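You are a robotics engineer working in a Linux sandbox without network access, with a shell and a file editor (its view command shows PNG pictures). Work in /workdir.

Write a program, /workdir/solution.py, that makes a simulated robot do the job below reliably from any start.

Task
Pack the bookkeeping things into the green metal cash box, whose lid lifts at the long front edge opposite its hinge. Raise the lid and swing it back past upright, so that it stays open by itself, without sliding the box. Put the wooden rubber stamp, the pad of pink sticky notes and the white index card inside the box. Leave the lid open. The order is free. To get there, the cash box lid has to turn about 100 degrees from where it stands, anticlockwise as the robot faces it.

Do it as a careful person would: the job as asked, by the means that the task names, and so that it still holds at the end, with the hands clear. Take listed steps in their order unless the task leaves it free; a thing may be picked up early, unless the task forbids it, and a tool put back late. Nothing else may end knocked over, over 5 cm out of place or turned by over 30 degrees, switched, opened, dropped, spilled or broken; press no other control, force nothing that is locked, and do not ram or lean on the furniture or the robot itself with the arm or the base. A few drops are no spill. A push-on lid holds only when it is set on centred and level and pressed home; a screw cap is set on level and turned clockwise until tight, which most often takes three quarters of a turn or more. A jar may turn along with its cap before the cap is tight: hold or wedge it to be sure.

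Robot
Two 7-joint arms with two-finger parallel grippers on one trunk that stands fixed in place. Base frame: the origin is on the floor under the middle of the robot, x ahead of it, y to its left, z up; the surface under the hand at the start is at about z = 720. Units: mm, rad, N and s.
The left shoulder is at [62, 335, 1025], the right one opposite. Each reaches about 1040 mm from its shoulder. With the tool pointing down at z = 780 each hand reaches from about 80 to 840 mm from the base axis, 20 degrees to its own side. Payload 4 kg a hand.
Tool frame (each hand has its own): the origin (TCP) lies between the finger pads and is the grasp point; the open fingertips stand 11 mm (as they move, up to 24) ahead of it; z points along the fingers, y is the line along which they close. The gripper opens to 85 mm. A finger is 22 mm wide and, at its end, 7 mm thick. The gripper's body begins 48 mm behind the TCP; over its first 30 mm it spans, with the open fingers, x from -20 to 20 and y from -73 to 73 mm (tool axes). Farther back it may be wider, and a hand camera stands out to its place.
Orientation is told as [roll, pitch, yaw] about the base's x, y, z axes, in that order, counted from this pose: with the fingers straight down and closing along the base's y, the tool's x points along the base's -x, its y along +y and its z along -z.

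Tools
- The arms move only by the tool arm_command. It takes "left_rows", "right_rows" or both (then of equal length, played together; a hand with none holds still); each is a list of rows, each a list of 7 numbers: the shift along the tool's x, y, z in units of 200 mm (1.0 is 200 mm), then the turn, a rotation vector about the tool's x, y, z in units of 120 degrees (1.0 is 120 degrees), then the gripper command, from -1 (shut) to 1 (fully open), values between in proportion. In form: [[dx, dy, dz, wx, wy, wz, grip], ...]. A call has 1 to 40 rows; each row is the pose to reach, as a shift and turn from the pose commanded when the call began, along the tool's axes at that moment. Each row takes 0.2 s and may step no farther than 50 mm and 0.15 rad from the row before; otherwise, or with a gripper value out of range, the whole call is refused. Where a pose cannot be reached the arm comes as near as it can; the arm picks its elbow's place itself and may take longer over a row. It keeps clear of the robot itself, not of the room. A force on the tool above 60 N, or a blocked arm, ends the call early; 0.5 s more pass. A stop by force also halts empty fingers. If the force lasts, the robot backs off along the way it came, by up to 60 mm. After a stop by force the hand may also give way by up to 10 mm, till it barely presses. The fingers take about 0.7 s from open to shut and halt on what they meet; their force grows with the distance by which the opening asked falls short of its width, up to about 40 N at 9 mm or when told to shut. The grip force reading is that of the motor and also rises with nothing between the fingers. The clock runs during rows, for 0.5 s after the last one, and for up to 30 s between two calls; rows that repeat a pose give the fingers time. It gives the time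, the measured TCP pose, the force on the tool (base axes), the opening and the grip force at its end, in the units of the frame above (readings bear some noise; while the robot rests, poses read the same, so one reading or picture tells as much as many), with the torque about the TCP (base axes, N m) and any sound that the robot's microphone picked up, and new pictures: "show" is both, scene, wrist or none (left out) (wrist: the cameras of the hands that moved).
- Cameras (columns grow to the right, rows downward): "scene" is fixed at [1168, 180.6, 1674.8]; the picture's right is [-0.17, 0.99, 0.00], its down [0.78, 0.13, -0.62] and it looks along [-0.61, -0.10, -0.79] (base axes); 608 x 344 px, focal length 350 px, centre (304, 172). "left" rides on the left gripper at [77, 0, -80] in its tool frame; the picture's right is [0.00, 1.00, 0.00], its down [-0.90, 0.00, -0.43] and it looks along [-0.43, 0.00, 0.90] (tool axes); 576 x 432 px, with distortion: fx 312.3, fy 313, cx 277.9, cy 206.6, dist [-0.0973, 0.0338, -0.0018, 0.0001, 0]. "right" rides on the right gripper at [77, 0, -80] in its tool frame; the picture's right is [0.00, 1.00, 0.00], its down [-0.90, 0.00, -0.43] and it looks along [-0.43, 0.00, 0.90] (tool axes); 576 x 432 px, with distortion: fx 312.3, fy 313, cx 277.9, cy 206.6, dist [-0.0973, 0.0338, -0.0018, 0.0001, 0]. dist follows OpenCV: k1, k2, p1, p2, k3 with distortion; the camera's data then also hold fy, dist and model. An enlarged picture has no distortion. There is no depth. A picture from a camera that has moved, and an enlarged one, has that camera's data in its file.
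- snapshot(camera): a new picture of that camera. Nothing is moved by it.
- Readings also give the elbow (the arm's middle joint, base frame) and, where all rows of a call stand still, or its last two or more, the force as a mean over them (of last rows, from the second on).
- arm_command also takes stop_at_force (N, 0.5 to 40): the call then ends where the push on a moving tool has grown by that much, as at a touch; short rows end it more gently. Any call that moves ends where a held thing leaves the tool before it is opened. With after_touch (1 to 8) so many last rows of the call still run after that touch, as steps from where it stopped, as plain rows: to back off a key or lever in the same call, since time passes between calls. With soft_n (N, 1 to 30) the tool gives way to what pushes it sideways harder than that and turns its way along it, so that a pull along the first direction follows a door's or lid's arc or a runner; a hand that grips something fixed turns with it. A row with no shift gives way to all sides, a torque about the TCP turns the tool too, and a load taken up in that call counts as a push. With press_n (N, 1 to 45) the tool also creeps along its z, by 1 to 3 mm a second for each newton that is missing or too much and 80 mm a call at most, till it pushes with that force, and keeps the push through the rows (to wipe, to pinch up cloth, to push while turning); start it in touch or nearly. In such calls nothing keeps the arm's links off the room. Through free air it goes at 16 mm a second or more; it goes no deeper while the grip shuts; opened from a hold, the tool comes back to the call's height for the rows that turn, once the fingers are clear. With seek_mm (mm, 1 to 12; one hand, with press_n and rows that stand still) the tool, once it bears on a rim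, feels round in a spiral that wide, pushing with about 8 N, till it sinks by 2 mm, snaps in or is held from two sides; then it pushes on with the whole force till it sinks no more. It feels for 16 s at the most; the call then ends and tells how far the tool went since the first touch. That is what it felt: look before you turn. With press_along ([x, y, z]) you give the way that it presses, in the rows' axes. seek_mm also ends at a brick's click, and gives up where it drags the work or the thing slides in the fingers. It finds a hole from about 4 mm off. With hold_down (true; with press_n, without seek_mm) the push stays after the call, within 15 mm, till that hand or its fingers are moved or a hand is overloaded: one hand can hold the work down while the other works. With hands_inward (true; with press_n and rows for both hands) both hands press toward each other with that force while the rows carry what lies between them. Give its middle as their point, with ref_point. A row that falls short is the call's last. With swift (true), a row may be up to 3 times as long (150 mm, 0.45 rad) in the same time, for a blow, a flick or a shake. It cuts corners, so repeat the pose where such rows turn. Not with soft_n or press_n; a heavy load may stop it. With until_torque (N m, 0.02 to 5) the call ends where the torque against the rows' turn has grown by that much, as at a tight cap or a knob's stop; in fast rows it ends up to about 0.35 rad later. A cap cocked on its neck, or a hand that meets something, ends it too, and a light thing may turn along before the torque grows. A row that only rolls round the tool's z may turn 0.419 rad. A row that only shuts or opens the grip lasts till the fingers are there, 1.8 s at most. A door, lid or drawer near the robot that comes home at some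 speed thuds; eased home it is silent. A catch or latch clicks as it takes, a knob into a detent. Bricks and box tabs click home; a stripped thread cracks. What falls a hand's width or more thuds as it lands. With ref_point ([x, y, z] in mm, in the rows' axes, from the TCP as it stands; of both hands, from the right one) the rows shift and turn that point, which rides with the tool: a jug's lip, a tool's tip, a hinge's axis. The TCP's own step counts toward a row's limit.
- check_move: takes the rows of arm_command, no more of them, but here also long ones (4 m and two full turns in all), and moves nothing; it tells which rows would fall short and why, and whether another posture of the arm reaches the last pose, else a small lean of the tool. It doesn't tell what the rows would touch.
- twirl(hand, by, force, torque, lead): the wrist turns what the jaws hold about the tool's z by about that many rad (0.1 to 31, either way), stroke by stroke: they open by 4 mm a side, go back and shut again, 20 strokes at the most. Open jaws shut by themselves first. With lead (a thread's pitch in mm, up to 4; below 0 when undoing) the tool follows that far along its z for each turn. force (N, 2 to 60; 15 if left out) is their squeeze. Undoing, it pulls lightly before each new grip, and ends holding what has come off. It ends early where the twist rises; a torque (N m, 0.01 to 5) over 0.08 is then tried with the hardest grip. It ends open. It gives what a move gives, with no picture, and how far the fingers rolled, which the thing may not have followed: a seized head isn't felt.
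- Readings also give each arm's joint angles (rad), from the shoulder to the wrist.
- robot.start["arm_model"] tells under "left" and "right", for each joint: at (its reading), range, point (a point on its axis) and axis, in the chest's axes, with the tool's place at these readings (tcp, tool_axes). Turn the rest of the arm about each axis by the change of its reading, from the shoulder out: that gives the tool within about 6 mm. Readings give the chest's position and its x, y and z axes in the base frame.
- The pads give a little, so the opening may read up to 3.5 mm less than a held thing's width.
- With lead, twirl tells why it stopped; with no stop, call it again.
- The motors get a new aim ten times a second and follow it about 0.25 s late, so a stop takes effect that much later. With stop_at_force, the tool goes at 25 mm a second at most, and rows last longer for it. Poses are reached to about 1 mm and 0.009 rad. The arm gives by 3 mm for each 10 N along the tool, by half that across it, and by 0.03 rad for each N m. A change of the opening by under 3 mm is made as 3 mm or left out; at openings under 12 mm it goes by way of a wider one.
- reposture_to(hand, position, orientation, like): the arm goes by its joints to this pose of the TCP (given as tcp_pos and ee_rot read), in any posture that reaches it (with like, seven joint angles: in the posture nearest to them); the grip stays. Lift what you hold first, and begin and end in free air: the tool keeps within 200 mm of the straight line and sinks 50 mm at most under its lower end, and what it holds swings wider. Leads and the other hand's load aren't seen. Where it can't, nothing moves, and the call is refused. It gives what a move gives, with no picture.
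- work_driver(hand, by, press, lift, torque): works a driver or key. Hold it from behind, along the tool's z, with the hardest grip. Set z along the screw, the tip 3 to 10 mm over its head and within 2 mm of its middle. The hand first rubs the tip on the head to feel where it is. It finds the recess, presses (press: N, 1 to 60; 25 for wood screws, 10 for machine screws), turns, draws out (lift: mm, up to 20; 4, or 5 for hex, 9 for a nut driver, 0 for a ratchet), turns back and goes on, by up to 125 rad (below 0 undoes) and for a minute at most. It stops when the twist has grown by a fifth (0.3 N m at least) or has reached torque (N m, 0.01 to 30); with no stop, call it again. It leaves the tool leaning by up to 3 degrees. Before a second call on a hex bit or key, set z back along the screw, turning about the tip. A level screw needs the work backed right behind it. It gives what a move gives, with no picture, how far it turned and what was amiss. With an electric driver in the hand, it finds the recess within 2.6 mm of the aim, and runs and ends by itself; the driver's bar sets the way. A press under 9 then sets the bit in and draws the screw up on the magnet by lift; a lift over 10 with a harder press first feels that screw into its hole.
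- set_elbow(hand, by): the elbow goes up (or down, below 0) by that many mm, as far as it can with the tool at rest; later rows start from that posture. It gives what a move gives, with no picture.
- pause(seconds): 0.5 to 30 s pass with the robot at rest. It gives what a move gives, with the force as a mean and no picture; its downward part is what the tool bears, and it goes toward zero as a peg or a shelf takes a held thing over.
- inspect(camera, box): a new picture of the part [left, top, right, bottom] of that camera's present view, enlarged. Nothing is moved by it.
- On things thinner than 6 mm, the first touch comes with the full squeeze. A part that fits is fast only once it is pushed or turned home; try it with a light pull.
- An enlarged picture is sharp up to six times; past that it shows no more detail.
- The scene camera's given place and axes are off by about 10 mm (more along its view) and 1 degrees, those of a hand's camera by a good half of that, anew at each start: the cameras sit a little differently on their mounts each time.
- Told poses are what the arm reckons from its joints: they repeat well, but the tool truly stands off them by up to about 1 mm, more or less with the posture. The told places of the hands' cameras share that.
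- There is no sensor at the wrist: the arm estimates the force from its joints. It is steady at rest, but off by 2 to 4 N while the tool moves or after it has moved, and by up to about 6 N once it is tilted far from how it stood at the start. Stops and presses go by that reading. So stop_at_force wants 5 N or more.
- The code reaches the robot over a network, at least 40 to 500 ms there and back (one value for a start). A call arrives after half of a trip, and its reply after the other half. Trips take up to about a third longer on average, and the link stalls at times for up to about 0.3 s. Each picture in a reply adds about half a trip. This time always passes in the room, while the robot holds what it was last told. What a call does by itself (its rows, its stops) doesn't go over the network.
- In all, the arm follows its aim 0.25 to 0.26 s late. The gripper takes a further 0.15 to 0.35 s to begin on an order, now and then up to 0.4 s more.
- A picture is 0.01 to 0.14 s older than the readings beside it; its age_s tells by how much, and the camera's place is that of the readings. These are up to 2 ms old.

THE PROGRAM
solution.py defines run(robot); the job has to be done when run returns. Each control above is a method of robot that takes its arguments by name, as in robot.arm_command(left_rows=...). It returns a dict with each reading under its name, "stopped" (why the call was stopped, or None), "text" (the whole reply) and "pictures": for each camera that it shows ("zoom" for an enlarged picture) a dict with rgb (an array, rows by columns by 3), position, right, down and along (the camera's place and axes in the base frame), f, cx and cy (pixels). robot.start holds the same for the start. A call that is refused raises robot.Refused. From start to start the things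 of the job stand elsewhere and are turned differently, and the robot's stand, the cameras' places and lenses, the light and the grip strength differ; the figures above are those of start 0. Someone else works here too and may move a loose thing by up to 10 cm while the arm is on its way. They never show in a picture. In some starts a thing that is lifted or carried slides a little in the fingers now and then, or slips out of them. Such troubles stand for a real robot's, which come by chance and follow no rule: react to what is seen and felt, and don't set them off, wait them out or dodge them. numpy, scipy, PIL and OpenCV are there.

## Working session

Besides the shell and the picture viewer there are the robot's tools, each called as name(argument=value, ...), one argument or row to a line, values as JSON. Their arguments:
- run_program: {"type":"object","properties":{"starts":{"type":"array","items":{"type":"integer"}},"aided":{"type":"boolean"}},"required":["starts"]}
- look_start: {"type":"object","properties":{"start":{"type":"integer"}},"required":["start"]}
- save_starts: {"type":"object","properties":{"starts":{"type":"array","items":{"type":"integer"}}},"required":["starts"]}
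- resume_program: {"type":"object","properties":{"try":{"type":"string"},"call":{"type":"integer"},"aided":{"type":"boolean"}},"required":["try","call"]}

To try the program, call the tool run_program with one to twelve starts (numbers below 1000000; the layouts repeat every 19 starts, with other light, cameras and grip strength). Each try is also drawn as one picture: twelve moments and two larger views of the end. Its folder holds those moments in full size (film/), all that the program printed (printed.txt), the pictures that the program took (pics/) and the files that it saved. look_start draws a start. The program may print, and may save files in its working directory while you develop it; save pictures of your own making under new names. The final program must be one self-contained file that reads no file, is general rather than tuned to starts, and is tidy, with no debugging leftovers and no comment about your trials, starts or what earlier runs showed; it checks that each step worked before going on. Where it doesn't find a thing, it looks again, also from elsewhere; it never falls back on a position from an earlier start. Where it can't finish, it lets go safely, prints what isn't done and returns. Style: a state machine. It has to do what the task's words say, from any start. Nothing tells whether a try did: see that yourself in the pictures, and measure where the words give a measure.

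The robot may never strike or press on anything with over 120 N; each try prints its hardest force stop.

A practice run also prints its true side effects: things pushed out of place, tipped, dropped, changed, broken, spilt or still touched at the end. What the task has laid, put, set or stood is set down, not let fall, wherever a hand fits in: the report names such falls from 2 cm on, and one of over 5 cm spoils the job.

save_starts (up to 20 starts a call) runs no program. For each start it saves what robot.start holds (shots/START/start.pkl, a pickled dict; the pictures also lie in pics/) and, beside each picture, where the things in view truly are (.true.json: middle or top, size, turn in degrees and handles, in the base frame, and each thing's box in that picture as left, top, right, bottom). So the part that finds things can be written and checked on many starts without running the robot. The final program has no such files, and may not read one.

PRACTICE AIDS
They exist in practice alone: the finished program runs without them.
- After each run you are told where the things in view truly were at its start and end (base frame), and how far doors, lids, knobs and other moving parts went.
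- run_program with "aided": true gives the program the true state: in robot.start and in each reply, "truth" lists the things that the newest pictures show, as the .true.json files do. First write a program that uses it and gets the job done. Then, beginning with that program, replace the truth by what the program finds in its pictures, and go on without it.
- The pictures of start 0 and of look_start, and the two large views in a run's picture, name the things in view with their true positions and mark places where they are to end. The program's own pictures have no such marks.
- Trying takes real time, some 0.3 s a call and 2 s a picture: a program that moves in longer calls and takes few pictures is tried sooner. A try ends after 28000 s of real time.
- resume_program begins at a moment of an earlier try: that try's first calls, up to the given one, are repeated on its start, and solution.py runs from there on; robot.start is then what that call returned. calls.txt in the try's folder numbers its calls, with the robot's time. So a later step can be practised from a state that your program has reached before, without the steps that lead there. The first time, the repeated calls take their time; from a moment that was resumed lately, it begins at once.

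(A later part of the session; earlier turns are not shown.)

```bash
cd /workdir; cat src/p1_base.py src/p4_plans.py
```

```text
"""Opens the green cash box and packs the index card, the sticky notes and the stamp into it.

The right hand lifts the lid by its tab and then watches the box; the left hand packs.
Lengths are in mm, angles in rad, places in the base frame unless said otherwise.
"""
import itertools
from collections import Counter
from copy import copy
from dataclasses import dataclass, field, replace
from functools import cache, cached_property

import cv2
import numpy as np
from numpy import radians
from scipy.ndimage import map_coordinates
from scipy.spatial.transform import Rotation

TABLE = 720.0
UP = np.array([0.0, 0.0, 1.0])
FINGERS_DOWN = np.diag([-1.0, 1.0, -1.0])
OPEN = 85.0
CARD, PAD, STAMP = "index card", "sticky-note pad", "rubber stamp"


# ---------------------------------------------------------------- geometry

def unit(vector):
    return np.asarray(vector, float) / np.linalg.norm(vector)


def level(vector):
    return np.asarray(vector, float) * (1, 1, 0)


def at_height(point, z):
    return np.array([point[0], point[1], z], float)


def heading(angle):
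    return np.array([np.cos(angle), np.sin(angle), 0.0])


def bearing(vector):
    return np.arctan2(vector[1], vector[0])


def yaw_of(pose):
    return bearing(pose.axes[:, 0])


def wrapped(angle, period=2 * np.pi):
    return (angle + period / 2) % period - period / 2


def turned(rotation_vector):
    return Rotation.from_rotvec(rotation_vector).as_matrix()


def turn_of(matrix):
    return Rotation.from_matrix(matrix).as_rotvec()


def yawed(angle):
    c, s = np.cos(angle), np.sin(angle)
    return np.array([[c, -s, 0], [s, c, 0], [0, 0, 1.0]])


class Pose:
    """A place and a set of axes (the columns of a rotation matrix)."""

    def __init__(self, place, axes):
        self.place = np.asarray(place, float)
        self.axes = axes

    def __mul__(self, other):
        return Pose(self.out(other.place), self.axes @ other.axes)

    def inverse(self):
        return Pose(-self.place @ self.axes, self.axes.T)

    def out(self, points):
        return np.asarray(points, float) @ self.axes.T + self.place

    def into(self, points):
        return (points - self.place) @ self.axes

    def shifted(self, shift):
        return Pose(self.place + shift, self.axes)

    def backed(self, distance):
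        return self.shifted(-self.axes[:, 2] * distance)


def angle_between(first, second):
    return np.linalg.norm(turn_of(first.axes.T @ second.axes))


def attitude(twist, lean=0.0, toward=0.0):
    """Tool axes: camera side at the bearing twist, then fingers tipped by lean to a bearing."""
    return turned(np.cross(heading(toward), UP) * lean) @ yawed(twist + np.pi) @ FINGERS_DOWN


def swing_and_twist(axes, lowest_twist):
    normal = np.cross(-UP, axes[:, 2])
    size = np.linalg.norm(normal)
    swing = normal / max(size, 1e-9) * np.arctan2(size, -axes[2, 2])
    twist = bearing(turned(-swing) @ axes[:, 0])
    return swing, (twist - lowest_twist) % (2 * np.pi) + lowest_twist


def corners(xs, ys, zs):
    return np.array(list(itertools.product(xs, ys, zs)), float)


def ring(half_x, half_y, radius, z, steps=4):
    """Points round a level rectangle with rounded corners."""
    points = []
    for quarter, (sx, sy) in enumerate([(1, 1), (-1, 1), (-1, -1), (1, -1)]):
        middle = np.array([sx * (half_x - radius), sy * (half_y - radius), z])
        points += [middle + radius * heading((quarter + k / steps) * np.pi / 2) for k in range(steps + 1)]
    return np.array(points)


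def discs(profile):
    return np.array([radius * heading(k * np.pi / 10) + z * UP for radius, z in profile for k in range(20)])


# ---------------------------------------------------------------- shapes

# Each shape is a list of convex parts; its origin is the middle of its underside.
CARD_HALF = np.array([63.5, 38.0])
PAD_HALF, PAD_HEIGHT = 38.0, 10.0
KNOB_RADIUS, KNOB_HEIGHT = 15.5, 62.0
SHAPES = {
    CARD: [corners((-CARD_HALF[0], CARD_HALF[0]), (-CARD_HALF[1], CARD_HALF[1]), (1.5,))],
    PAD: [corners((-PAD_HALF, PAD_HALF), (-PAD_HALF, PAD_HALF), (0, PAD_HEIGHT))],
    STAMP: [np.vstack([ring(30, 13.5, 2, 4, 1), ring(30, 13.5, 2, 18, 1)]),
            discs([(7, 18), (7, 38)]),
            discs([(7, 36)] + [(KNOB_RADIUS * np.cos(a), KNOB_HEIGHT + KNOB_RADIUS * np.sin(a))
                               for a in radians(np.arange(-30, 90, 18))])],
}
# The stamp stands, lies on a long side of its block, or lies on an end of it.
RESTS = {
    CARD: [Pose((0, 0, 0), np.eye(3))],
    PAD: [Pose((0, 0, 0), np.eye(3))],
    STAMP: [Pose((0, 0, 0), np.eye(3)),
            Pose((0, 39, 14.5), turned([radians(89), 0, 0])),
            Pose((-39, 0, 33.5), turned([0, radians(108), 0]))],
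}

# The box: x runs from its front to its hinge, y along the hinge to the left.
BOX_HALF = np.array([84.0, 125.0])
BOX_FLOOR, BOX_RIM = 4.0, 53.0
HINGE = np.array([85.6, 0.0, 54.0])
LID_OPEN = radians(105)
BODY_SHAPE = [np.vstack([ring(76.5, 117.5, 8, 0), ring(83.5, 124, 8, BOX_RIM)])]
RIM_SHAPE = ring(*BOX_HALF - 3, 8, BOX_RIM)
LID_SHAPE = [np.vstack([ring(83.5, 124, 7, 54), ring(81, 122, 6, 76), ring(70, 112, 10, 83)]),
             corners((-90.5, -80), (-34, 34), (56, 64))]


def lid_pose(box, angle):
    axes = turned([0, angle, 0])
    return box * Pose(HINGE - axes @ HINGE, axes)


def box_shape(box, lid_angle):
    lid = lid_pose(box, lid_angle)
    return [box.out(part) for part in BODY_SHAPE] + [lid.out(part) for part in LID_SHAPE]


def fingertip(opening):
    """How far the fingertips stand ahead of the TCP; they ride on links 57 mm long."""
    return np.sqrt(57 ** 2 - (opening / 2 - 5) ** 2) - 31


def finger_shape(opening):
    tip, half = fingertip(opening), opening / 2
    parts = []
    for side in (-1, 1):
        parts.append(corners((-12, 12), (side * (half - 1), side * (half + 14)), (tip + 1, tip - 40)))
        parts.append(np.vstack([corners((-20, 20), (side * (half - 2), side * (half + 33)), (tip - 38,)),
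                                corners((-20, 20), (0, side * 75), (-68,))]))
    return parts


# ---------------------------------------------------------------- planning

CLOSE_LOOK, WIDE_LOOK = 130.0, 260.0
GRIP_WIDTH = {PAD: 2 * PAD_HALF, STAMP: 2 * KNOB_RADIUS, CARD: 2.0}
WIDE_OPENING = {PAD: OPEN, STAMP: 60.0, CARD: 70.0}
SLOTS = {PAD: (20, 30), STAMP: (-45, 75)}
OVER_TABLE, OVER_FLOOR, OVER_RIM = 16.0, 27.0, 67.0
SAG = {PAD: 0.0, STAMP: 12.0, CARD: 6.0}
DRAG_OPENING, PINCH_OPENING = 16.0, 30.0
CARD_INSIDE_EDGE, PINCH_RUN = 12.0, 80.0
CARRY_TILT = radians(62)


def strain(arm, scene, balls, poses):
    """What it costs that poses come near to things or to the end of the reach; infinite if too near."""
    reach = min(map(arm.spare_reach, poses))
    room = scene.room(balls, poses) if reach > 0 else 0
    return max(0, 18 - room) * 1.5 + max(0, 15 - reach) / 2 if room > 3 else np.inf


def twisting(arm, pose):
    """What it costs to twist an upright left hand to a pose; infinite beyond the wrist's range."""
    twist = arm.twist(pose)
    within = radians(-150) < twist - bearing(pose.backed(WRIST_BACK).place - arm.shoulder) < radians(100)
    return 1.5 * abs(twist - arm.twist(arm.pose)) if within else np.inf


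def cheapest(options, what, allowed=lambda choice: True):
    for _, choice in ranked(options):
        if allowed(choice):
            return choice
    raise Trouble(f"there is no room to {what}")


def viewpoints(arm, scene, spot, distance, fruitless):
    """Poses from which the left hand's camera sees a spot, best turned away from those that showed nothing."""
    away = bearing(spot - arm.shoulder)
    camera = CAMERA_MOUNT.place
    sight = [(*(camera + ((0, 0, distance) - camera) * share), 8) for share in np.linspace(0.2, 0.65, 7)]
    balls = np.vstack([hand_balls(OPEN), sight])
    for twist, lean in itertools.product(radians(np.arange(-135, 91, 45)), radians([0, 12, 24, 36])):
        pose = Pose(spot, attitude(away + twist, lean, away)).backed(distance)
        slant = 1 + (pose.axes @ CAMERA_MOUNT.axes)[2, 2]
        repeats = sum(angle_between(pose, other) < 1 for other in fruitless)
        yield strain(arm, scene, balls, [pose]) + twisting(arm, pose) + 30 * slant + 15 * repeats, pose


def grasps(arm, scene, name):
    """Poses in which the left hand closes on the pad's sides or on the stamp's knob."""
    thing, others = scene.things[name], scene.without(name)
    tip = fingertip(GRIP_WIDTH[name])
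    if name == PAD:
        point, twists = thing.place, yaw_of(thing) + radians(np.arange(0, 360, 90))
    elif thing.axes[2, 2] > 0.9:
        point, twists = thing.out((0, 0, KNOB_HEIGHT)), radians(np.arange(0, 360, 22.5))
    else:
        point, twists = thing.out((0, 0, KNOB_HEIGHT - 6)), bearing(thing.axes[:, 2]) + radians([0, 180])
    for twist, lean in itertools.product(twists, radians([0, -12, 12, -24, 24, -36, 36])):
        pose = Pose(point, attitude(twist, lean, twist)).backed(tip - 8 if name == PAD else 6)
        lowest = pose.out([(-11, 0, tip), (11, 0, tip)])[:, 2].min()
        pose = pose.shifted(UP * max(0, TABLE + 1.2 - lowest))
        way_in = [pose.backed(distance) for distance in (0, 30, 60, 90)]
        yield strain(arm, others, hand_balls(WIDE_OPENING[name]), way_in) + twisting(arm, pose) + 30 * abs(lean), pose


def best_set_down(arm, scene, name, grip, spots, limit=np.inf):
    """(cost, pose) in which the left hand sets a thing down as it rested before, at one of (cost, spot, yaws)."""
    rested, others = scene.things[name], scene.without(name)
    balls = np.vstack([hand_balls(WIDE_OPENING[name]), thing_balls(name, grip)])
    best = (np.inf, None)
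    for cost, spot, yaws in sorted(spots, key=lambda option: option[0]):
        if cost >= min(limit, best[0]):
            break
        for yaw in yaws:
            thing = Pose((0, 0, 0), yawed(yaw - yaw_of(rested)) @ rested.axes)
            place = spot - level(middle_of(name, thing)) + UP * (rested.place[2] - TABLE)
            pose = thing.shifted(place) * grip.inverse()
            total = cost + twisting(arm, pose)
            if total < best[0]:
                total += strain(arm, others, balls, [pose.shifted(UP * z) for z in (0, 22, 45, OVER_RIM)])
                best = min(best, (total, pose), key=lambda option: option[0])
    return best


def best_grasp(arm, scene, name, spots):
    """The grasp that costs least together with setting the thing down; or None."""
    least, choice = np.inf, None
    for cost, pose in ranked(grasps(arm, scene, name)):
        if cost < least - 2:
            cost += best_set_down(arm, scene, name, pose.inverse() * scene.things[name], spots, least - cost)[0]
            if cost < least:
                least, choice = cost, pose
    return choice


def porches(arm, scene, name, grip, goal):
    """Low poses beside the box's left end, from which a thing rises to cross the rim toward a goal in the box."""
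    balls = np.vstack([hand_balls(0 if name == CARD else WIDE_OPENING[name]), thing_balls(name, grip)])
    axes = goal.axes
    if name == CARD:
        axes = turned(scene.box.axes[:, 0] * (CARRY_TILT - np.arcsin(-axes[2, 2]))) @ axes
    height = OVER_TABLE - (thing_balls(name, grip)[:, :3] @ axes[2]).min()
    for x, y in itertools.product((0, 20, 40), range(160, 260, 10)):
        pose = Pose(scene.box.out((x, y, height)), axes)
        yield strain(arm, scene.without(name), balls, [pose, pose.shifted(OVER_RIM * UP)]) + y / 5 + x / 20, pose


def box_spots(scene, name):
    """Places on the box's floor, best near a thing's slot and off the card."""
    yaws = yaw_of(scene.box) + radians(np.arange(0, 360, 90))
    for x, y in itertools.product(range(-50, 51, 10), range(-80, 101, 10)):
        spot = scene.box.out((x, y, BOX_FLOOR))
        on_card = scene.holds(CARD) and (np.abs(scene.things[CARD].into(spot)[:2]) < CARD_HALF + 32).all()
        yield np.hypot(*np.subtract((x, y), SLOTS[name])) / 4 + 25 * on_card, spot, yaws


def parking_spots(scene, view):
    """Bare places on the table that the lid leaves free, best off the ways of the card and to the box."""
    opened = replace(scene, lid_angle=LID_OPEN)
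    for x, y in itertools.product(range(-20, 400, 20), range(0, 300, 20)):
        spot = scene.box.out((x, y, 0))
        space = min(opened.room(np.array([[*spot + z * UP, 0] for z in (30, 200)])), scene.inside_edge(spot) + 10)
        if space > 75 and is_bare(view, spot, 52):
            from_card = scene.box.into(scene.things[CARD].place)[:2] - (x, y) if CARD in scene.things else (np.inf, 0)
            near_card = max(0, 170 - np.hypot(from_card[0], max(0, from_card[1])))
            yield max(0, 110 - space) / 3 + y / 40 + near_card / 3, spot, radians(np.arange(0, 360, 45))


def hinders_lid(arm, scene, name):
    """Whether the open lid would touch a thing or be in the way of taking it."""
    if name not in scene.things:
        return False
    opened = replace(scene, lid_angle=LID_OPEN)
    now, then = (min(cost for cost, _ in grasps(arm, case, name)) for case in (scene, opened))
    return then > now + 8 or replace(opened, things={}).room(thing_balls(name, scene.things[name])) < 12


def lid_hand(box, angle, radius, height, pitch, opening, lean):
    """The right hand with its lower fingertip at a radius and a height in the lid's own frame."""
    lid = lid_pose(box, angle)
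    axes = lid.axes @ turned([0, pitch, 0]) @ np.array([[0, 0, 1], [1, 0, 0], [0, 1, 0]]) @ turned([0, lean, 0])
    return Pose(lid.out(HINGE + (-radius, 0, height)) - axes @ (0, -opening / 2, fingertip(opening)), axes)


def lid_stroke(box, radius):
    """Poses and openings that lift the tab on the lower finger, then lead the lid between both fingers."""
    for degrees in range(0, 100, 3):
        opening = np.interp(degrees, (50, 65, 85), (70, 56, 42))
        yield lid_hand(box, radians(degrees), np.interp(degrees, (42, 63), (radius, 147)),
                       np.interp(degrees, (0, 42, 63, 80, 100), (0, -1, -12, -4, 0)),
                       radians(np.interp(degrees, (0, 30, 60, 100), (15, 25, 25, -12))),
                       opening, radians(np.interp(degrees, (50, 100), (12, 0)))), opening
    for opening in np.linspace(42, 80, 10):
        yield lid_hand(box, radians(99), 147, 0, radians(-12), opening, 0), opening


def strokes(arm, scene, point, shift, twist):
    """Pairs of poses between which the fingertips, resting on a point, draw it by a shift."""
    for lean in radians([8, 16, 24, 32, 40, -20, -30]):
        axes = attitude(twist, lean, twist)
        start = Pose(point - axes @ (-11 * np.sign(lean), 0, fingertip(DRAG_OPENING)), axes)
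        poses = [start.shifted(shift * share + UP * z) for share in np.linspace(0, 1, 5) for z in (0, 60)]
        yield strain(arm, scene, hand_balls(DRAG_OPENING), poses) + 10 * abs(lean), (start, poses[-2])


def pad_strokes(arm, scene):
    """Strokes that draw a hemmed-in pad to a place where the open fingers fit round it."""
    pad, others = scene.things[PAD], scene.without(PAD)
    balls, ends = thing_balls(PAD, pad.shifted(4 * UP)), []
    for angle, length in itertools.product(radians(np.arange(0, 360, 22.5)), (25, 50, 75, 100)):
        shift = length * heading(yaw_of(scene.box) + angle)
        *on_the_way, at_end = (others.room(balls + (*shift * share, 0)) for share in np.linspace(0, 1, 6))
        if min(on_the_way) > min(5, on_the_way[0] - 1) and at_end > 10 and scene.inside_edge(pad.place + shift) > 60:
            moved = replace(scene, things={**scene.things, PAD: pad.shifted(shift)})
            ends.append((min(cost for cost, _ in grasps(arm, moved, PAD)) + length / 10, shift))
    for (cost, shift), twist in itertools.product(ranked(ends)[:5], radians(np.arange(0, 360, 45))):
        for effort, stroke in strokes(arm, others, pad.place + 22 * unit(shift) + PAD_HEIGHT * UP, shift, twist):
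            yield cost + effort + twisting(arm, stroke[0]), stroke


def card_strokes(arm, scene, longest):
    """Strokes that draw the card toward the table's edge, best by a spot behind its middle."""
    card, outward = scene.things[CARD].place, scene.edge.axes[:, 0]
    for ahead, turn in itertools.product((0, 22, 44), radians([0, -45, 45, -90, 90, -135])):
        length = np.clip(scene.inside_edge(card) - CARD_INSIDE_EDGE - ahead, 0, longest)
        point, twist = card + (ahead - 18) * outward + 1.5 * UP, bearing(card - arm.shoulder) + turn
        if ahead == 0 or length > 20:
            for cost, stroke in strokes(arm, scene, point, outward * length, twist):
                yield cost + ahead * 0.7 + (13 + 3 * abs(turn) + twisting(arm, stroke[0]) if turn else 0), stroke


def hinders_card(arm, scene, name):
    """Whether a thing on the table stands in the way of the card or of the hand that draws it."""
    if name not in scene.things or scene.holds(name):
        return False
    card, only = scene.things[CARD], Scene(things={name: scene.things[name]})
    runs = np.linspace(0, scene.inside_edge(card.place), 12)
    way = [Pose(scene.edge.axes[:, 0] * run + 4 * UP, np.eye(3)) for run in runs]
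    with_it, clear = (min(cost for cost, _ in card_strokes(arm, case, np.inf)) for case in (scene, scene.without(name)))
    return only.room(thing_balls(CARD, card), way) < 8 or with_it > clear + 12


def pinches_at(arm, scene, slant):
    """Level poses, at a slant to the table's edge, in which the fingers close on the overhanging card's faces."""
    card, edge, tip = scene.things[CARD], scene.edge, fingertip(0)
    face = corners(np.linspace(-10, 10, 6), (0,), tip - np.linspace(1.5, 31.5, 11))
    toward = yaw_of(edge) + np.pi + slant
    for offset in range(-50, 51, 4):
        tips = edge.out((9 + 11 * abs(np.sin(slant)), edge.into(card.place)[1] + offset, 2))
        pose = Pose(tips, attitude(toward - np.pi / 2, np.pi / 2, toward)).backed(tip)
        covered = (np.abs(card.into(pose.out(face))[:, :2]) < CARD_HALF - 1).all(1).mean()
        from_trunk = np.linalg.norm(level(pose.backed(PINCH_RUN + WRIST_BACK).place - arm.shoulder))
        reach = min(arm.spare_reach(pose), arm.spare_reach(pose.backed(PINCH_RUN)), from_trunk - 170)
        if covered > 0.25 and reach > 0:
            yield 40 * max(0, 0.7 - covered) + abs(pose.into(card.place)[0]) / 5 + max(0, 80 - reach) / 10, pose


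def card_pinches(arm, scene):
    """The best pinch at each slant, at a cost that includes laying the card down."""
    for slant in radians(np.arange(-45, 36, 5)):
        for cost, pose in ranked(pinches_at(arm, scene, slant))[:1]:
            for later, _ in ranked(card_lay_downs(arm, scene, pose.inverse() * scene.things[CARD]))[:1]:
                yield cost + later / 2 + 6 * abs(slant), pose


def card_lay_downs(arm, scene, grip):
    """Poses and openings that stand the card's far edge on the box's floor and let its near edge down.

    Let go, the card settles on the whole of its far edge; it then has to reach up past the lower fingertip.
    """
    box, tip = scene.box, fingertip(0)
    holding = np.vstack([hand_balls(0), thing_balls(CARD, grip)])
    card = grip.out(SHAPES[CARD][0])
    square = wrapped(np.arctan2(grip.axes[0, 0], grip.axes[2, 0]), np.pi / 2)
    length = 2 * CARD_HALF[np.abs(grip.axes[2, :2]).argmax()]
    for swing, skew, x, tilt in itertools.product([square, *radians([0, 10, 20, 30])], (0, square),
                                                  (-10, 0, 10, 20), radians([38, 44, 50])):
        toward = yaw_of(box) - np.pi / 2 + swing
        level_axes = attitude(toward - np.pi / 2, np.pi / 2, toward)
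        axes = turned(heading(toward - skew + np.pi / 2) * tilt) @ level_axes
        spread = card @ level_axes.T @ box.axes
        flat = Pose(box.out((x - spread[:, 0].mean(), -105 - spread[:, 1].min(), BOX_FLOOR + 3 - spread[:, 2].mean())),
                    level_axes)
        far_corner = card[card[:, 2].argmax()]
        touch = Pose(flat.out(far_corner) - axes @ far_corner, axes)
        first = touch.out((0, 0, tip))
        on_finger = length - (first[2] - TABLE - BOX_FLOOR) / np.sin(tilt)
        cost = strain(arm, scene, holding, [touch.shifted(UP * z) for z in (0, 30, OVER_RIM)])
        cost += 15 * (abs(swing) + abs(swing - square) + abs(skew) + tilt) + abs(x) / 10 + 2 * max(0, 14 - on_finger)
        for rest in (14, 24) if cost < np.inf else ():
            last = at_height(flat.out((0, 0, card[:, 2].min() - 10)), TABLE + BOX_FLOOR + rest)
            openings = np.linspace(0, WIDE_OPENING[CARD], 13)
            steps = [(Pose(tips - axes @ (0, -np.sign(axes[2, 1]) * opening / 2, fingertip(opening)), axes), opening)
                     for tips, opening in zip(np.linspace(first, last, 13), openings)]
            yield cost + rest / 2 + max(strain(arm, scene, hand_balls(opening), [pose])
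                                        for pose, opening in steps[3::3]), steps
```

```bash
cd /workdir; cat src/p5_job.py
```

```text
# ---------------------------------------------------------------- the job

ORDER = (PAD, CARD, STAMP)
MOST_TRIES = 8
SWEEP = [(520, 60), (700, 160), (800, 320), (720, -60), (880, 120), (420, -60)]
UPRIGHT_POSTURE = (0.3, 0.4, 0.2, 1.55, -0.1, 1.25, 1.5)
LEVEL_POSTURE = (-0.7, 0.9, 0.2, 1.85, 1.5, -1.7, 1.15)


class Packer:
    """The state machine. Each state does one step, checks it, and gives the next state."""

    def __init__(self, robot):
        self.robot = robot
        self.left, self.right = Arm(robot, "left"), Arm(robot, "right")
        self.scene = Scene()
        self.tries = Counter()
        self.thing = None
        self.grip = self.seen_grip = None
        self.parking = None
        self.taken, self.fallen = set(), set()
        self.hand_is_level = False

    def run(self):
        state = self.choose
        while state:
            try:
                state = state()
            except (Trouble, self.robot.Refused) as trouble:
                print(f"{state.__name__}: {trouble}")
                if not self.may_try("recover", 5 * MOST_TRIES):
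                    state = self.report
                else:
                    state = self.choose if state == self.recover and self.grip is None else self.recover

    # ---- states

    def choose(self):
        scene = self.scene
        self.parking = None
        if scene.box is None:
            return self.find_box if self.may_try("box") else self.report
        if scene.edge is None:
            return self.survey if self.may_try("survey") else self.report
        if scene.lid_angle < LID_STAYS:
            for self.thing in (STAMP, PAD):
                if hinders_lid(self.left, scene, self.thing) and self.may_try(("park", self.thing)):
                    return self.find_parking
            return self.open_lid if self.may_try("lid") else self.finish
        for self.thing in ORDER:
            if not scene.holds(self.thing) and self.may_try(self.thing):
                return self.locate
        return self.review if self.may_try("review", 3) else self.finish

    def find_box(self):
        for arm in (self.left, self.right):
            arm.unflip_shoulder()
        rough = next(filter(None, map(see_box, self.views_for_box())), None)
        if rough is None:
            raise Trouble("the box was not found")
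        self.measure_box(rough[0])
        self.watch_box()
        return self.choose

    def survey(self):
        """Finds the things that may be in the lid's way, and the table's edge."""
        scene = self.scene
        spot = scene.box.out((190, 110, 0))
        self.travel(self.left, Pose(spot + UP * (140 + 30 * self.tries["survey"]), attitude(yaw_of(scene.box) + np.pi)))
        view = self.left.look()
        for name in (PAD, STAMP):
            seen = see_thing(view, name, spot, 400)
            if seen:
                scene.things[name] = seen[0]
            else:
                self.find(name)
        rough = see_table_edge(view, spot) or see_table_edge(self.scene_view(), spot)
        if rough is not None:
            spot = rough.out((0, -150, 0))
            scene.edge = see_table_edge(self.look_at(spot, WIDE_LOOK), spot)
        if scene.edge is None:
            raise Trouble("the table's edge was not found")
        return self.choose

    def find_parking(self):
        scene = self.scene
        if CARD not in scene.things:
            self.find(CARD)
        for spot in scene.box.out([(300, 130, 0), (40, 215, 0)]):
            view = self.look_at(spot, WIDE_LOOK)
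            self.parking = (self.parking or []) + list(parking_spots(scene.without(self.thing), view))
        if not self.parking:
            raise Trouble(f"there is no bare place for the {self.thing}")
        return self.locate

    def open_lid(self):
        right, scene = self.right, self.scene
        self.travel(self.left, self.resting_pose())
        self.travel(right, Pose(scene.box.out((-80, 0, 135)), attitude(yaw_of(scene.box) + np.pi / 2)))
        quality, box = track_box(right.look(), scene.box, 0.0)
        if quality < 0.75 or np.linalg.norm(box.place - scene.box.place) > 12:
            box = scene.box
            self.measure_box(box)
            if np.linalg.norm(box.place - scene.box.place) > 6:
                raise Trouble("the box has moved")
        scene.box = box
        radius = 172.5 - wrapped(1.5 * (self.tries["lid"] - 1), 9)
        before, under = (lid_hand(box, 0, r, -12, radians(15), 70, radians(12)) for r in (200, radius))
        right.go(right.pose.shifted(60 * UP))
        right.open_to(70)
        right.go(before.shifted(150 * UP))
        right.go(before)
        right.go(under, 8)
        stopped = right.play(*zip(*lid_stroke(box, radius)))
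        right.play(right.line(right.pose, right.pose.backed(52)))
        scene.lid_angle = LID_OPEN
        if stopped:
            raise Trouble(f"the lid did not follow: {stopped}")
        self.watch_box()
        return self.choose

    def locate(self):
        if not self.find(self.thing):
            raise Trouble(f"the {self.thing} was not found")
        if self.scene.holds(self.thing):
            return self.choose
        return self.slide_card if self.thing == CARD else self.grasp

    def grasp(self):
        """Closes in on the pad or the stamp, looking again on the way, and lifts it."""
        left, scene, name = self.left, self.scene, self.thing
        goal = best_grasp(left, scene, name, self.spots())
        if goal is None:
            if name == PAD:
                return self.slide_pad
            raise Trouble(f"there is no room to take the {name}")
        for distance in (90, 45):
            self.travel(left, goal.backed(distance))
            self.check_place(100, 8)
            goal = cheapest(((angle_between(goal, pose), pose) for _, pose in ranked(grasps(left, scene, name))),
                            f"take the {name}")
        left.open_to(WIDE_OPENING[name])
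        left.go(goal.backed(30))
        if left.feel(goal):
            raise Trouble(f"a finger met something beside the {name}")
        left.open_to(0)
        if not self.still_holds():
            raise Trouble(f"the fingers did not close on the {name}")
        self.grip = goal.inverse() * scene.things[name]
        self.seen_grip = track_held(left.look(), name, left.pose, self.grip) or self.grip
        self.taken.add(name)
        left.go(self.raised(OVER_TABLE), 8)
        return self.set_down

    def set_down(self):
        """Lowers the pad or the stamp till it rests, in the box or on a parking spot, and lets go.

        One that has slid in the fingers is set down beside the box instead, to be taken anew.
        """
        left, scene, name = self.left, self.scene, self.thing
        goal = cheapest([best_set_down(left, scene, name, self.grip, self.spots())], f"set the {name} down")
        if self.parking:
            self.travel(left, goal.shifted(OVER_TABLE * UP))
        else:
            self.carry_to_porch(goal)
            if self.has_slid() and self.may_try(("take anew", name), 3):
                goal = left.pose.shifted(UP * (scene.things[name].place - (left.pose * self.grip).place))
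            else:
                self.travel(left, goal.shifted(OVER_FLOOR * UP), SAG[name])
        if not left.feel(goal.shifted(12 * UP), 5):
            left.feel(goal.shifted(-10 * UP), 2)
        self.check_hold()
        if left.pose.place[2] - goal.place[2] > OVER_FLOOR - 3:
            raise Trouble(f"the {name} met something on its way down")
        scene.things[name] = goal * self.grip
        self.grip = None
        self.fallen.discard(name)
        left.open_to(WIDE_OPENING[name])
        left.go(left.pose.shifted(OVER_RIM * UP), 20)
        return self.check

    def slide_pad(self):
        """Draws the pad out of a corner in which the open fingers have no room."""
        start, end = cheapest(pad_strokes(self.left, self.scene), f"slide the {PAD}")
        self.travel(self.left, start.shifted(60 * UP))
        self.left.open_to(DRAG_OPENING)
        self.draw(start, end)
        return self.choose

    def slide_card(self):
        """Draws the card under the fingertips, stroke by stroke, till nearly half of it overhangs."""
        left, scene = self.left, self.scene
        for name in (STAMP, PAD):
            if hinders_card(left, scene, name) and self.may_try(("park", name)):
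                self.thing = name
                return self.find_parking
        for _ in range(10):
            if scene.inside_edge(scene.things[CARD].place) < CARD_INSIDE_EDGE + 5:
                return self.pinch_card
            start, end = cheapest(card_strokes(left, scene, 110), "slide the card")
            self.travel(left, start.shifted(50 * UP))
            self.check_place(30, 10)
            left.open_to(DRAG_OPENING)
            left.go(start.shifted(8 * UP))
            self.draw(start, end)
        raise Trouble("the card does not slide to the edge")

    def pinch_card(self):
        """Takes the overhanging card by its faces and brings it in over the table."""
        def way_in(pose):
            return [pose.backed(PINCH_RUN).shifted(120 * UP), pose.backed(PINCH_RUN), pose]

        left, scene = self.left, self.scene
        self.level_hand()
        goal = cheapest(card_pinches(left, scene), "take the card", lambda pose: left.reaches(way_in(pose)))
        left.open_to(PINCH_OPENING)
        for pose in way_in(goal)[:2]:
            left.go(pose)
        met_something = left.feel(goal)
        if not met_something:
            left.open_to(0)
        if not self.still_holds():
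            left.open_to(PINCH_OPENING)
            for pose in way_in(goal)[1::-1]:
                left.go(pose, 20)
            raise Trouble("a finger met something beside the card" if met_something else "the fingers missed the card")
        self.grip = left.pose.inverse() * scene.things[CARD]
        self.taken.add(CARD)
        left.go(goal.shifted(22 * UP), 8)
        tilted = turned(-goal.axes[:, 0] * radians(25)) @ goal.axes
        left.go(Pose(goal.place + 80 * UP - 60 * scene.edge.axes[:, 0], tilted), 20)
        return self.lay_card

    def lay_card(self):
        """Stands the card's far edge on the box's floor and lets its near edge down on the lower finger."""
        left, scene = self.left, self.scene
        touch = cheapest(card_lay_downs(left, scene, self.grip), "lay the card down")[0][0]
        self.carry_to_porch(touch)
        self.travel(left, touch.shifted(OVER_RIM * UP), SAG[CARD])
        view = self.right.look().hiding([left.pose.out(part) for part in finger_shape(0)], 4)
        self.grip = track_held(view, CARD, left.pose, self.grip) or self.grip
        steps = cheapest(card_lay_downs(left, scene, self.grip), "lay the card down")
        touch = steps[0][0]
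        left.go(touch.shifted(OVER_RIM * UP))
        left.feel(touch, 5)
        self.check_hold()
        if left.pose.place[2] - touch.place[2] > 15:
            raise Trouble("the card met something on its way down")
        laid = scene.box.into((touch * self.grip).place)
        scene.things[CARD] = Pose(scene.box.out((*laid[:2], BOX_FLOOR)), scene.box.axes)
        self.grip = None
        self.fallen.discard(CARD)
        left.follow(*zip(*steps))
        left.go(left.pose.backed(25).shifted(10 * UP), 10)
        left.go(left.pose.shifted(OVER_RIM * UP), 20)
        self.stand_hand_up()
        return self.check

    def check(self):
        if not self.find(self.thing):
            raise Trouble(f"the {self.thing} is not where it was left")
        return self.choose

    def review(self):
        """Looks once more at all that should be in the box, and at the lid."""
        scene = self.scene
        view = self.look_at(scene.box.place, WIDE_LOOK)
        for name in ORDER:
            if scene.holds(name) and self.glimpse_in_box(view, name) is None:
                self.find(name)
        self.travel(self.left, self.resting_pose())
        self.watch_box()
        return self.choose if self.undone() else self.finish

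    def recover(self):
        """Backs off from a step that failed. What is still held is put down; else the work is chosen anew."""
        left, scene, name = self.left, self.scene, self.thing
        left.reading = self.right.reading = self.robot.pause(seconds=1)
        if self.grip is not None and self.still_holds():
            if not self.may_try(("put", name), 3):
                return self.put_back
            left.play(left.line(left.pose, self.raised(30), 15))
            return self.lay_card if name == CARD else self.set_down
        slipped = self.grip is not None
        if slipped:
            scene.things[name] = flat_pose((*middle_of(name, left.pose * self.grip)[:2], 0), TABLE)
            self.fallen.add(name)
            self.grip = None
        if left.pose.place[2] < TABLE + 130:
            may_pinch = left.read("opening") > DRAG_OPENING + 5 and name in (PAD, STAMP)
            left.open_to(WIDE_OPENING[name] if may_pinch else max(left.asked_opening, DRAG_OPENING))
            left.play(left.line(left.pose, self.raised(90), 20))
        self.stand_hand_up()
        if scene.box is not None:
            self.travel(left, self.resting_pose())
            self.watch_box()
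        return self.check if slipped else self.choose

    def put_back(self):
        """Sets what cannot be packed down where it was taken from."""
        left, scene, name = self.left, self.scene, self.thing
        goal = scene.things[name] * self.grip.inverse()
        self.travel(left, goal.shifted(OVER_RIM * UP))
        left.feel(goal)
        self.grip = None
        left.open_to(PINCH_OPENING if name == CARD else WIDE_OPENING[name])
        left.go(left.pose.backed(PINCH_RUN), 20)
        return self.recover

    def finish(self):
        self.travel(self.left, self.resting_pose())
        self.travel(self.right, self.watching_pose())
        return self.report

    def report(self):
        """Lets go of what is still held, once it rests on something, and tells how far the job has got."""
        if self.grip is not None:
            self.grip = None
            self.left.feel(self.left.pose.shifted(-300 * UP), 5)
            self.left.open_to(WIDE_OPENING[self.thing])
            self.left.play(self.left.line(self.left.pose, self.left.pose.shifted(OVER_RIM * UP)))
        undone = self.undone()
        print("Not done: " + "; ".join(undone) if undone else "The lid is open and all three things are in the box.")
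        for name in ORDER:
            if name in self.fallen and self.scene.holds(name):
                print(f"The {name} was not set down: it slipped out of the fingers and fell into the box.")
        return None

    # ---- keeping track

    def may_try(self, what, most=MOST_TRIES):
        self.tries[what] += 1
        return self.tries[what] <= most

    def undone(self):
        lid = ["the lid is not open"] if self.scene.lid_angle < LID_STAYS else []
        return lid + [f"the {name} was not seen in the box" for name in ORDER if not self.scene.holds(name)]

    def spots(self):
        return self.parking or list(box_spots(self.scene, self.thing))

    def still_holds(self):
        opening = self.left.read("opening")
        return opening > 1 and abs(opening - GRIP_WIDTH[self.thing]) < 8

    def check_hold(self):
        if not self.still_holds():
            raise Trouble(f"the {self.thing} has slipped out")

    def has_slid(self):
        """Looks whether the held thing has moved since the fingers closed on it."""
        left, name, before = self.left, self.thing, self.seen_grip
        now = track_held(left.look(), name, left.pose, before) or before
        shift = np.linalg.norm(middle_of(name, now) - middle_of(name, before))
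        return shift > 3.5 or angle_between(now, before) > radians(8)

    # ---- getting about

    def watching_pose(self):
        toward = yaw_of(self.scene.box) + radians(35)
        return Pose(self.scene.box.place - 280 * heading(toward) + 250 * UP, attitude(toward, radians(72), toward))

    def resting_pose(self):
        return Pose(self.left.shoulder + (440, -70, -20), attitude(radians(-90)))

    def left_balls(self):
        if self.grip is None:
            return hand_balls(self.left.asked_opening)
        return np.vstack([hand_balls(GRIP_WIDTH[self.thing]), thing_balls(self.thing, self.grip)])

    def raised(self, height):
        """The left hand's pose at a greater height: straight up, or back along the fingers if that is more open."""
        start, others = self.left.pose, self.scene.without(self.thing)
        goals = [start.shifted(height * UP), start.backed(height / max(-start.axes[2, 2], 0.7))]
        return max(goals, key=lambda goal: min(others.room(self.left_balls(), self.left.line(start, goal, 10)), 6))

    def travel(self, arm, goal, sag=0.0):
        """Takes a hand to a pose, clear of all that is known: with what it holds, or else opening on the way.

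        Room is left for a held thing to hang lower by sag.
        """
        name = self.thing
        if arm is self.left and self.grip is not None:
            balls = np.vstack([self.left_balls(), thing_balls(name, self.grip.shifted(-sag * UP @ goal.axes))])
            arm.follow(self.scene.without(name).route(arm, goal, balls, middle_of(name, self.grip)))
            self.check_hold()
        elif arm.miss(goal) > 3 or arm.asked_opening != OPEN:
            poses = self.scene.route(arm, goal, hand_balls(OPEN))
            poses += poses[-1:] * (0 if arm.asked_opening == OPEN else 3)
            arm.follow(poses, [OPEN] * len(poses))

    def carry_to_porch(self, goal):
        """Carries a thing low over the table to the box's left end, and makes sure that the box is still there."""
        for _, porch in ranked(porches(self.left, self.scene, self.thing, self.grip, goal))[:1]:
            self.travel(self.left, porch)
        if self.watch_box():
            raise Trouble("the box has moved")

    def draw(self, start, end):
        """Sets the fingertips on a flat thing, draws it along a stroke, and looks where it has got to."""
        left, scene, name = self.left, self.scene, self.thing
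        if not left.feel(start.shifted(-16 * UP), 2):
            raise Trouble(f"the fingers did not touch the {name}")
        end = Pose(at_height(end.place, left.pose.place[2]), end.axes)
        left.play(left.line(left.pose, end, 3), press_n=14, press_along=(-UP @ end.axes).tolist())
        left.play(left.line(left.pose, left.pose.shifted(50 * UP), 10))
        scene.things[name] = scene.things[name].shifted(0.9 * level(end.place - start.place))
        if not self.find(name):
            raise Trouble(f"the {name} went out of sight")

    def level_hand(self):
        """Brings the left arm into the posture in which its fingers lie level and point at the table."""
        toward = radians(-45)
        self.travel(self.left, self.resting_pose())
        self.left.reposture(Pose(self.left.shoulder + (540, 95, -25), attitude(toward - np.pi / 2, np.pi / 2, toward)),
                            LEVEL_POSTURE)
        self.hand_is_level = True

    def stand_hand_up(self):
        """Brings a level left hand back into the arm's upright posture, high beside the table."""
        if self.hand_is_level:
            left, rest = self.left, self.resting_pose()
            self.travel(left, Pose(rest.place + (100, 0, 0), left.pose.axes))
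            left.reposture(rest, UPRIGHT_POSTURE)
            self.hand_is_level = False

    # ---- looking

    def scene_view(self):
        return View(self.robot.snapshot(camera="scene")["pictures"]["scene"])

    def views_for_box(self):
        yield self.right.look()
        yield self.scene_view()
        yield self.left.look()
        for spot in ((480, -200), (600, -350), (600, -50)):
            self.travel(self.right, Pose(at_height(spot, TABLE + 330), attitude(np.pi)))
            yield self.right.look()

    def measure_box(self, rough):
        """Finds the box and its lid anew, from above a rough pose and clear of a left hand that waits beside it."""
        right, place = self.right, rough.out((0, 0 if self.grip is None else -100, 300))
        for twist in (right.twist(right.pose), yaw_of(rough) + radians(170)):
            self.travel(right, Pose(place, attitude(twist)))
        seen = see_box(right.look())
        if seen is None:
            raise Trouble("the box is not where it seemed to be")
        self.scene.box, self.scene.lid_angle = seen

    def watch_box(self):
        """Looks at the box and its lid from where the right hand waits. Tells whether they have changed."""
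        scene, before = self.scene, self.scene.lid_angle
        self.travel(self.right, self.watching_pose())
        view = self.right.look().hiding([self.left.pose.out(corners((-50, 115), (-75, 75), (25, -320)))])
        lid_angle = see_lid(view, scene.box)
        if lid_angle is None:
            return False
        scene.lid_angle = lid_angle
        quality, box = track_box(view, scene.box, lid_angle)
        moved = quality < 0.6 or np.linalg.norm(box.place - scene.box.place) > 18 \
            or angle_between(box, scene.box) > radians(4)
        if moved:
            self.measure_box(scene.box)
            self.travel(self.right, self.watching_pose())
        return moved or scene.lid_angle != before

    def look_at(self, spot, distance, fruitless=()):
        self.travel(self.left, cheapest(viewpoints(self.left, self.scene, spot, distance, fruitless), "look"))
        return self.left.look()

    def masked(self, view, name, place):
        """The view without the parts in which the box, its lid or another thing may cover a thing at a place."""
        scene = self.scene
        body, *lid = box_shape(scene.box, scene.lid_angle)
        spot, eye = scene.box.into(np.array([place, view.camera.place]))[:, :2]
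        beyond = np.abs(spot) > BOX_HALF
        behind_box = beyond.any() and (eye * np.sign(spot) < BOX_HALF)[beyond].all()
        others = [pose.out(part) for other, pose in scene.things.items() for part in SHAPES[other]
                  if other != name and (name == CARD or other == STAMP)]
        return view.hiding([body] if behind_box else [], 10).hiding(lid + others)

    def check_place(self, half, tolerance):
        """Looks from where the hand is whether the thing still lies where it was found, and notes its pose.

        If this view keeps disagreeing with the close looks that find the thing, those are trusted.
        """
        name = self.thing
        place = self.scene.things[name].place
        seen = see_thing(self.masked(self.left.look(), name, place), name, place, half)
        if seen and np.linalg.norm(seen[0].place - place) < tolerance:
            self.scene.things[name] = seen[0]
        elif self.may_try(("find anew", name), 3):
            raise Trouble(f"the {name} is not where it was")

    def glimpse_in_box(self, view, name):
        """A rough pose for a thing that has been taken up, if its colour shows in the box; or None."""
        box = self.scene.box
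        return see_colour_in_box(self.masked(view, name, box.place), name, box) if name in self.taken else None

    def guesses(self, name):
        """Places where a thing may be: where it was, what the scene camera shows, and what wider looks show."""
        scene = self.scene
        last = scene.things.pop(name, None)
        wide = [at_height(spot, TABLE) for spot in SWEEP]
        if scene.lid_angle > LID_STAYS:
            wide.insert(0, scene.box.place)
        if last is not None:
            yield last.place
            wide.insert(0, last.place)
        for pose in see_thing(self.scene_view(), name, at_height((680, 130), TABLE), 330)[:2]:
            yield pose.place
        for spot in wide:
            view = self.look_at(spot, WIDE_LOOK)
            seen = see_thing(view, name, spot, 220)[:2] or filter(None, [self.glimpse_in_box(view, name)])
            for pose in seen:
                yield pose.place

    def find(self, name):
        """Tries each guess with a close look, and notes the thing's pose. Tells whether it was found."""
        scene, fruitless = self.scene, []
        for guess in self.guesses(name):
            for _ in range(2):
                spot = at_height(guess, TABLE + (40 if name == STAMP else 0))
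                view = self.masked(self.look_at(spot, CLOSE_LOOK, fruitless), name, guess)
                seen = see_thing(view, name, guess, 110, scene.ground(guess))
                if not seen or np.linalg.norm(level(seen[0].place - guess)) < 50:
                    break
                guess = seen[0].place
            pose = seen[0] if seen else self.glimpse_in_box(view, name)
            if pose is None and scene.in_box(guess):
                pose = self.glimpse_in_box(self.look_at(scene.box.place, WIDE_LOOK), name)
            if pose is not None:
                scene.things[name] = pose
                if name == CARD and not scene.holds(CARD):
                    self.refine_edge(view, pose.place)
                return True
            fruitless.append(view.tool)
        return False

    def refine_edge(self, view, near):
        """Takes the table's edge from the view that showed the card, so that both share their errors."""
        edge = see_table_edge(view, near)
        if edge is not None and abs(self.scene.inside_edge(edge.place)) < 12 \
                and abs(wrapped(yaw_of(edge) - yaw_of(self.scene.edge))) < radians(3):
            self.scene.edge = edge


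def run(robot):
    Packer(robot).run()
```

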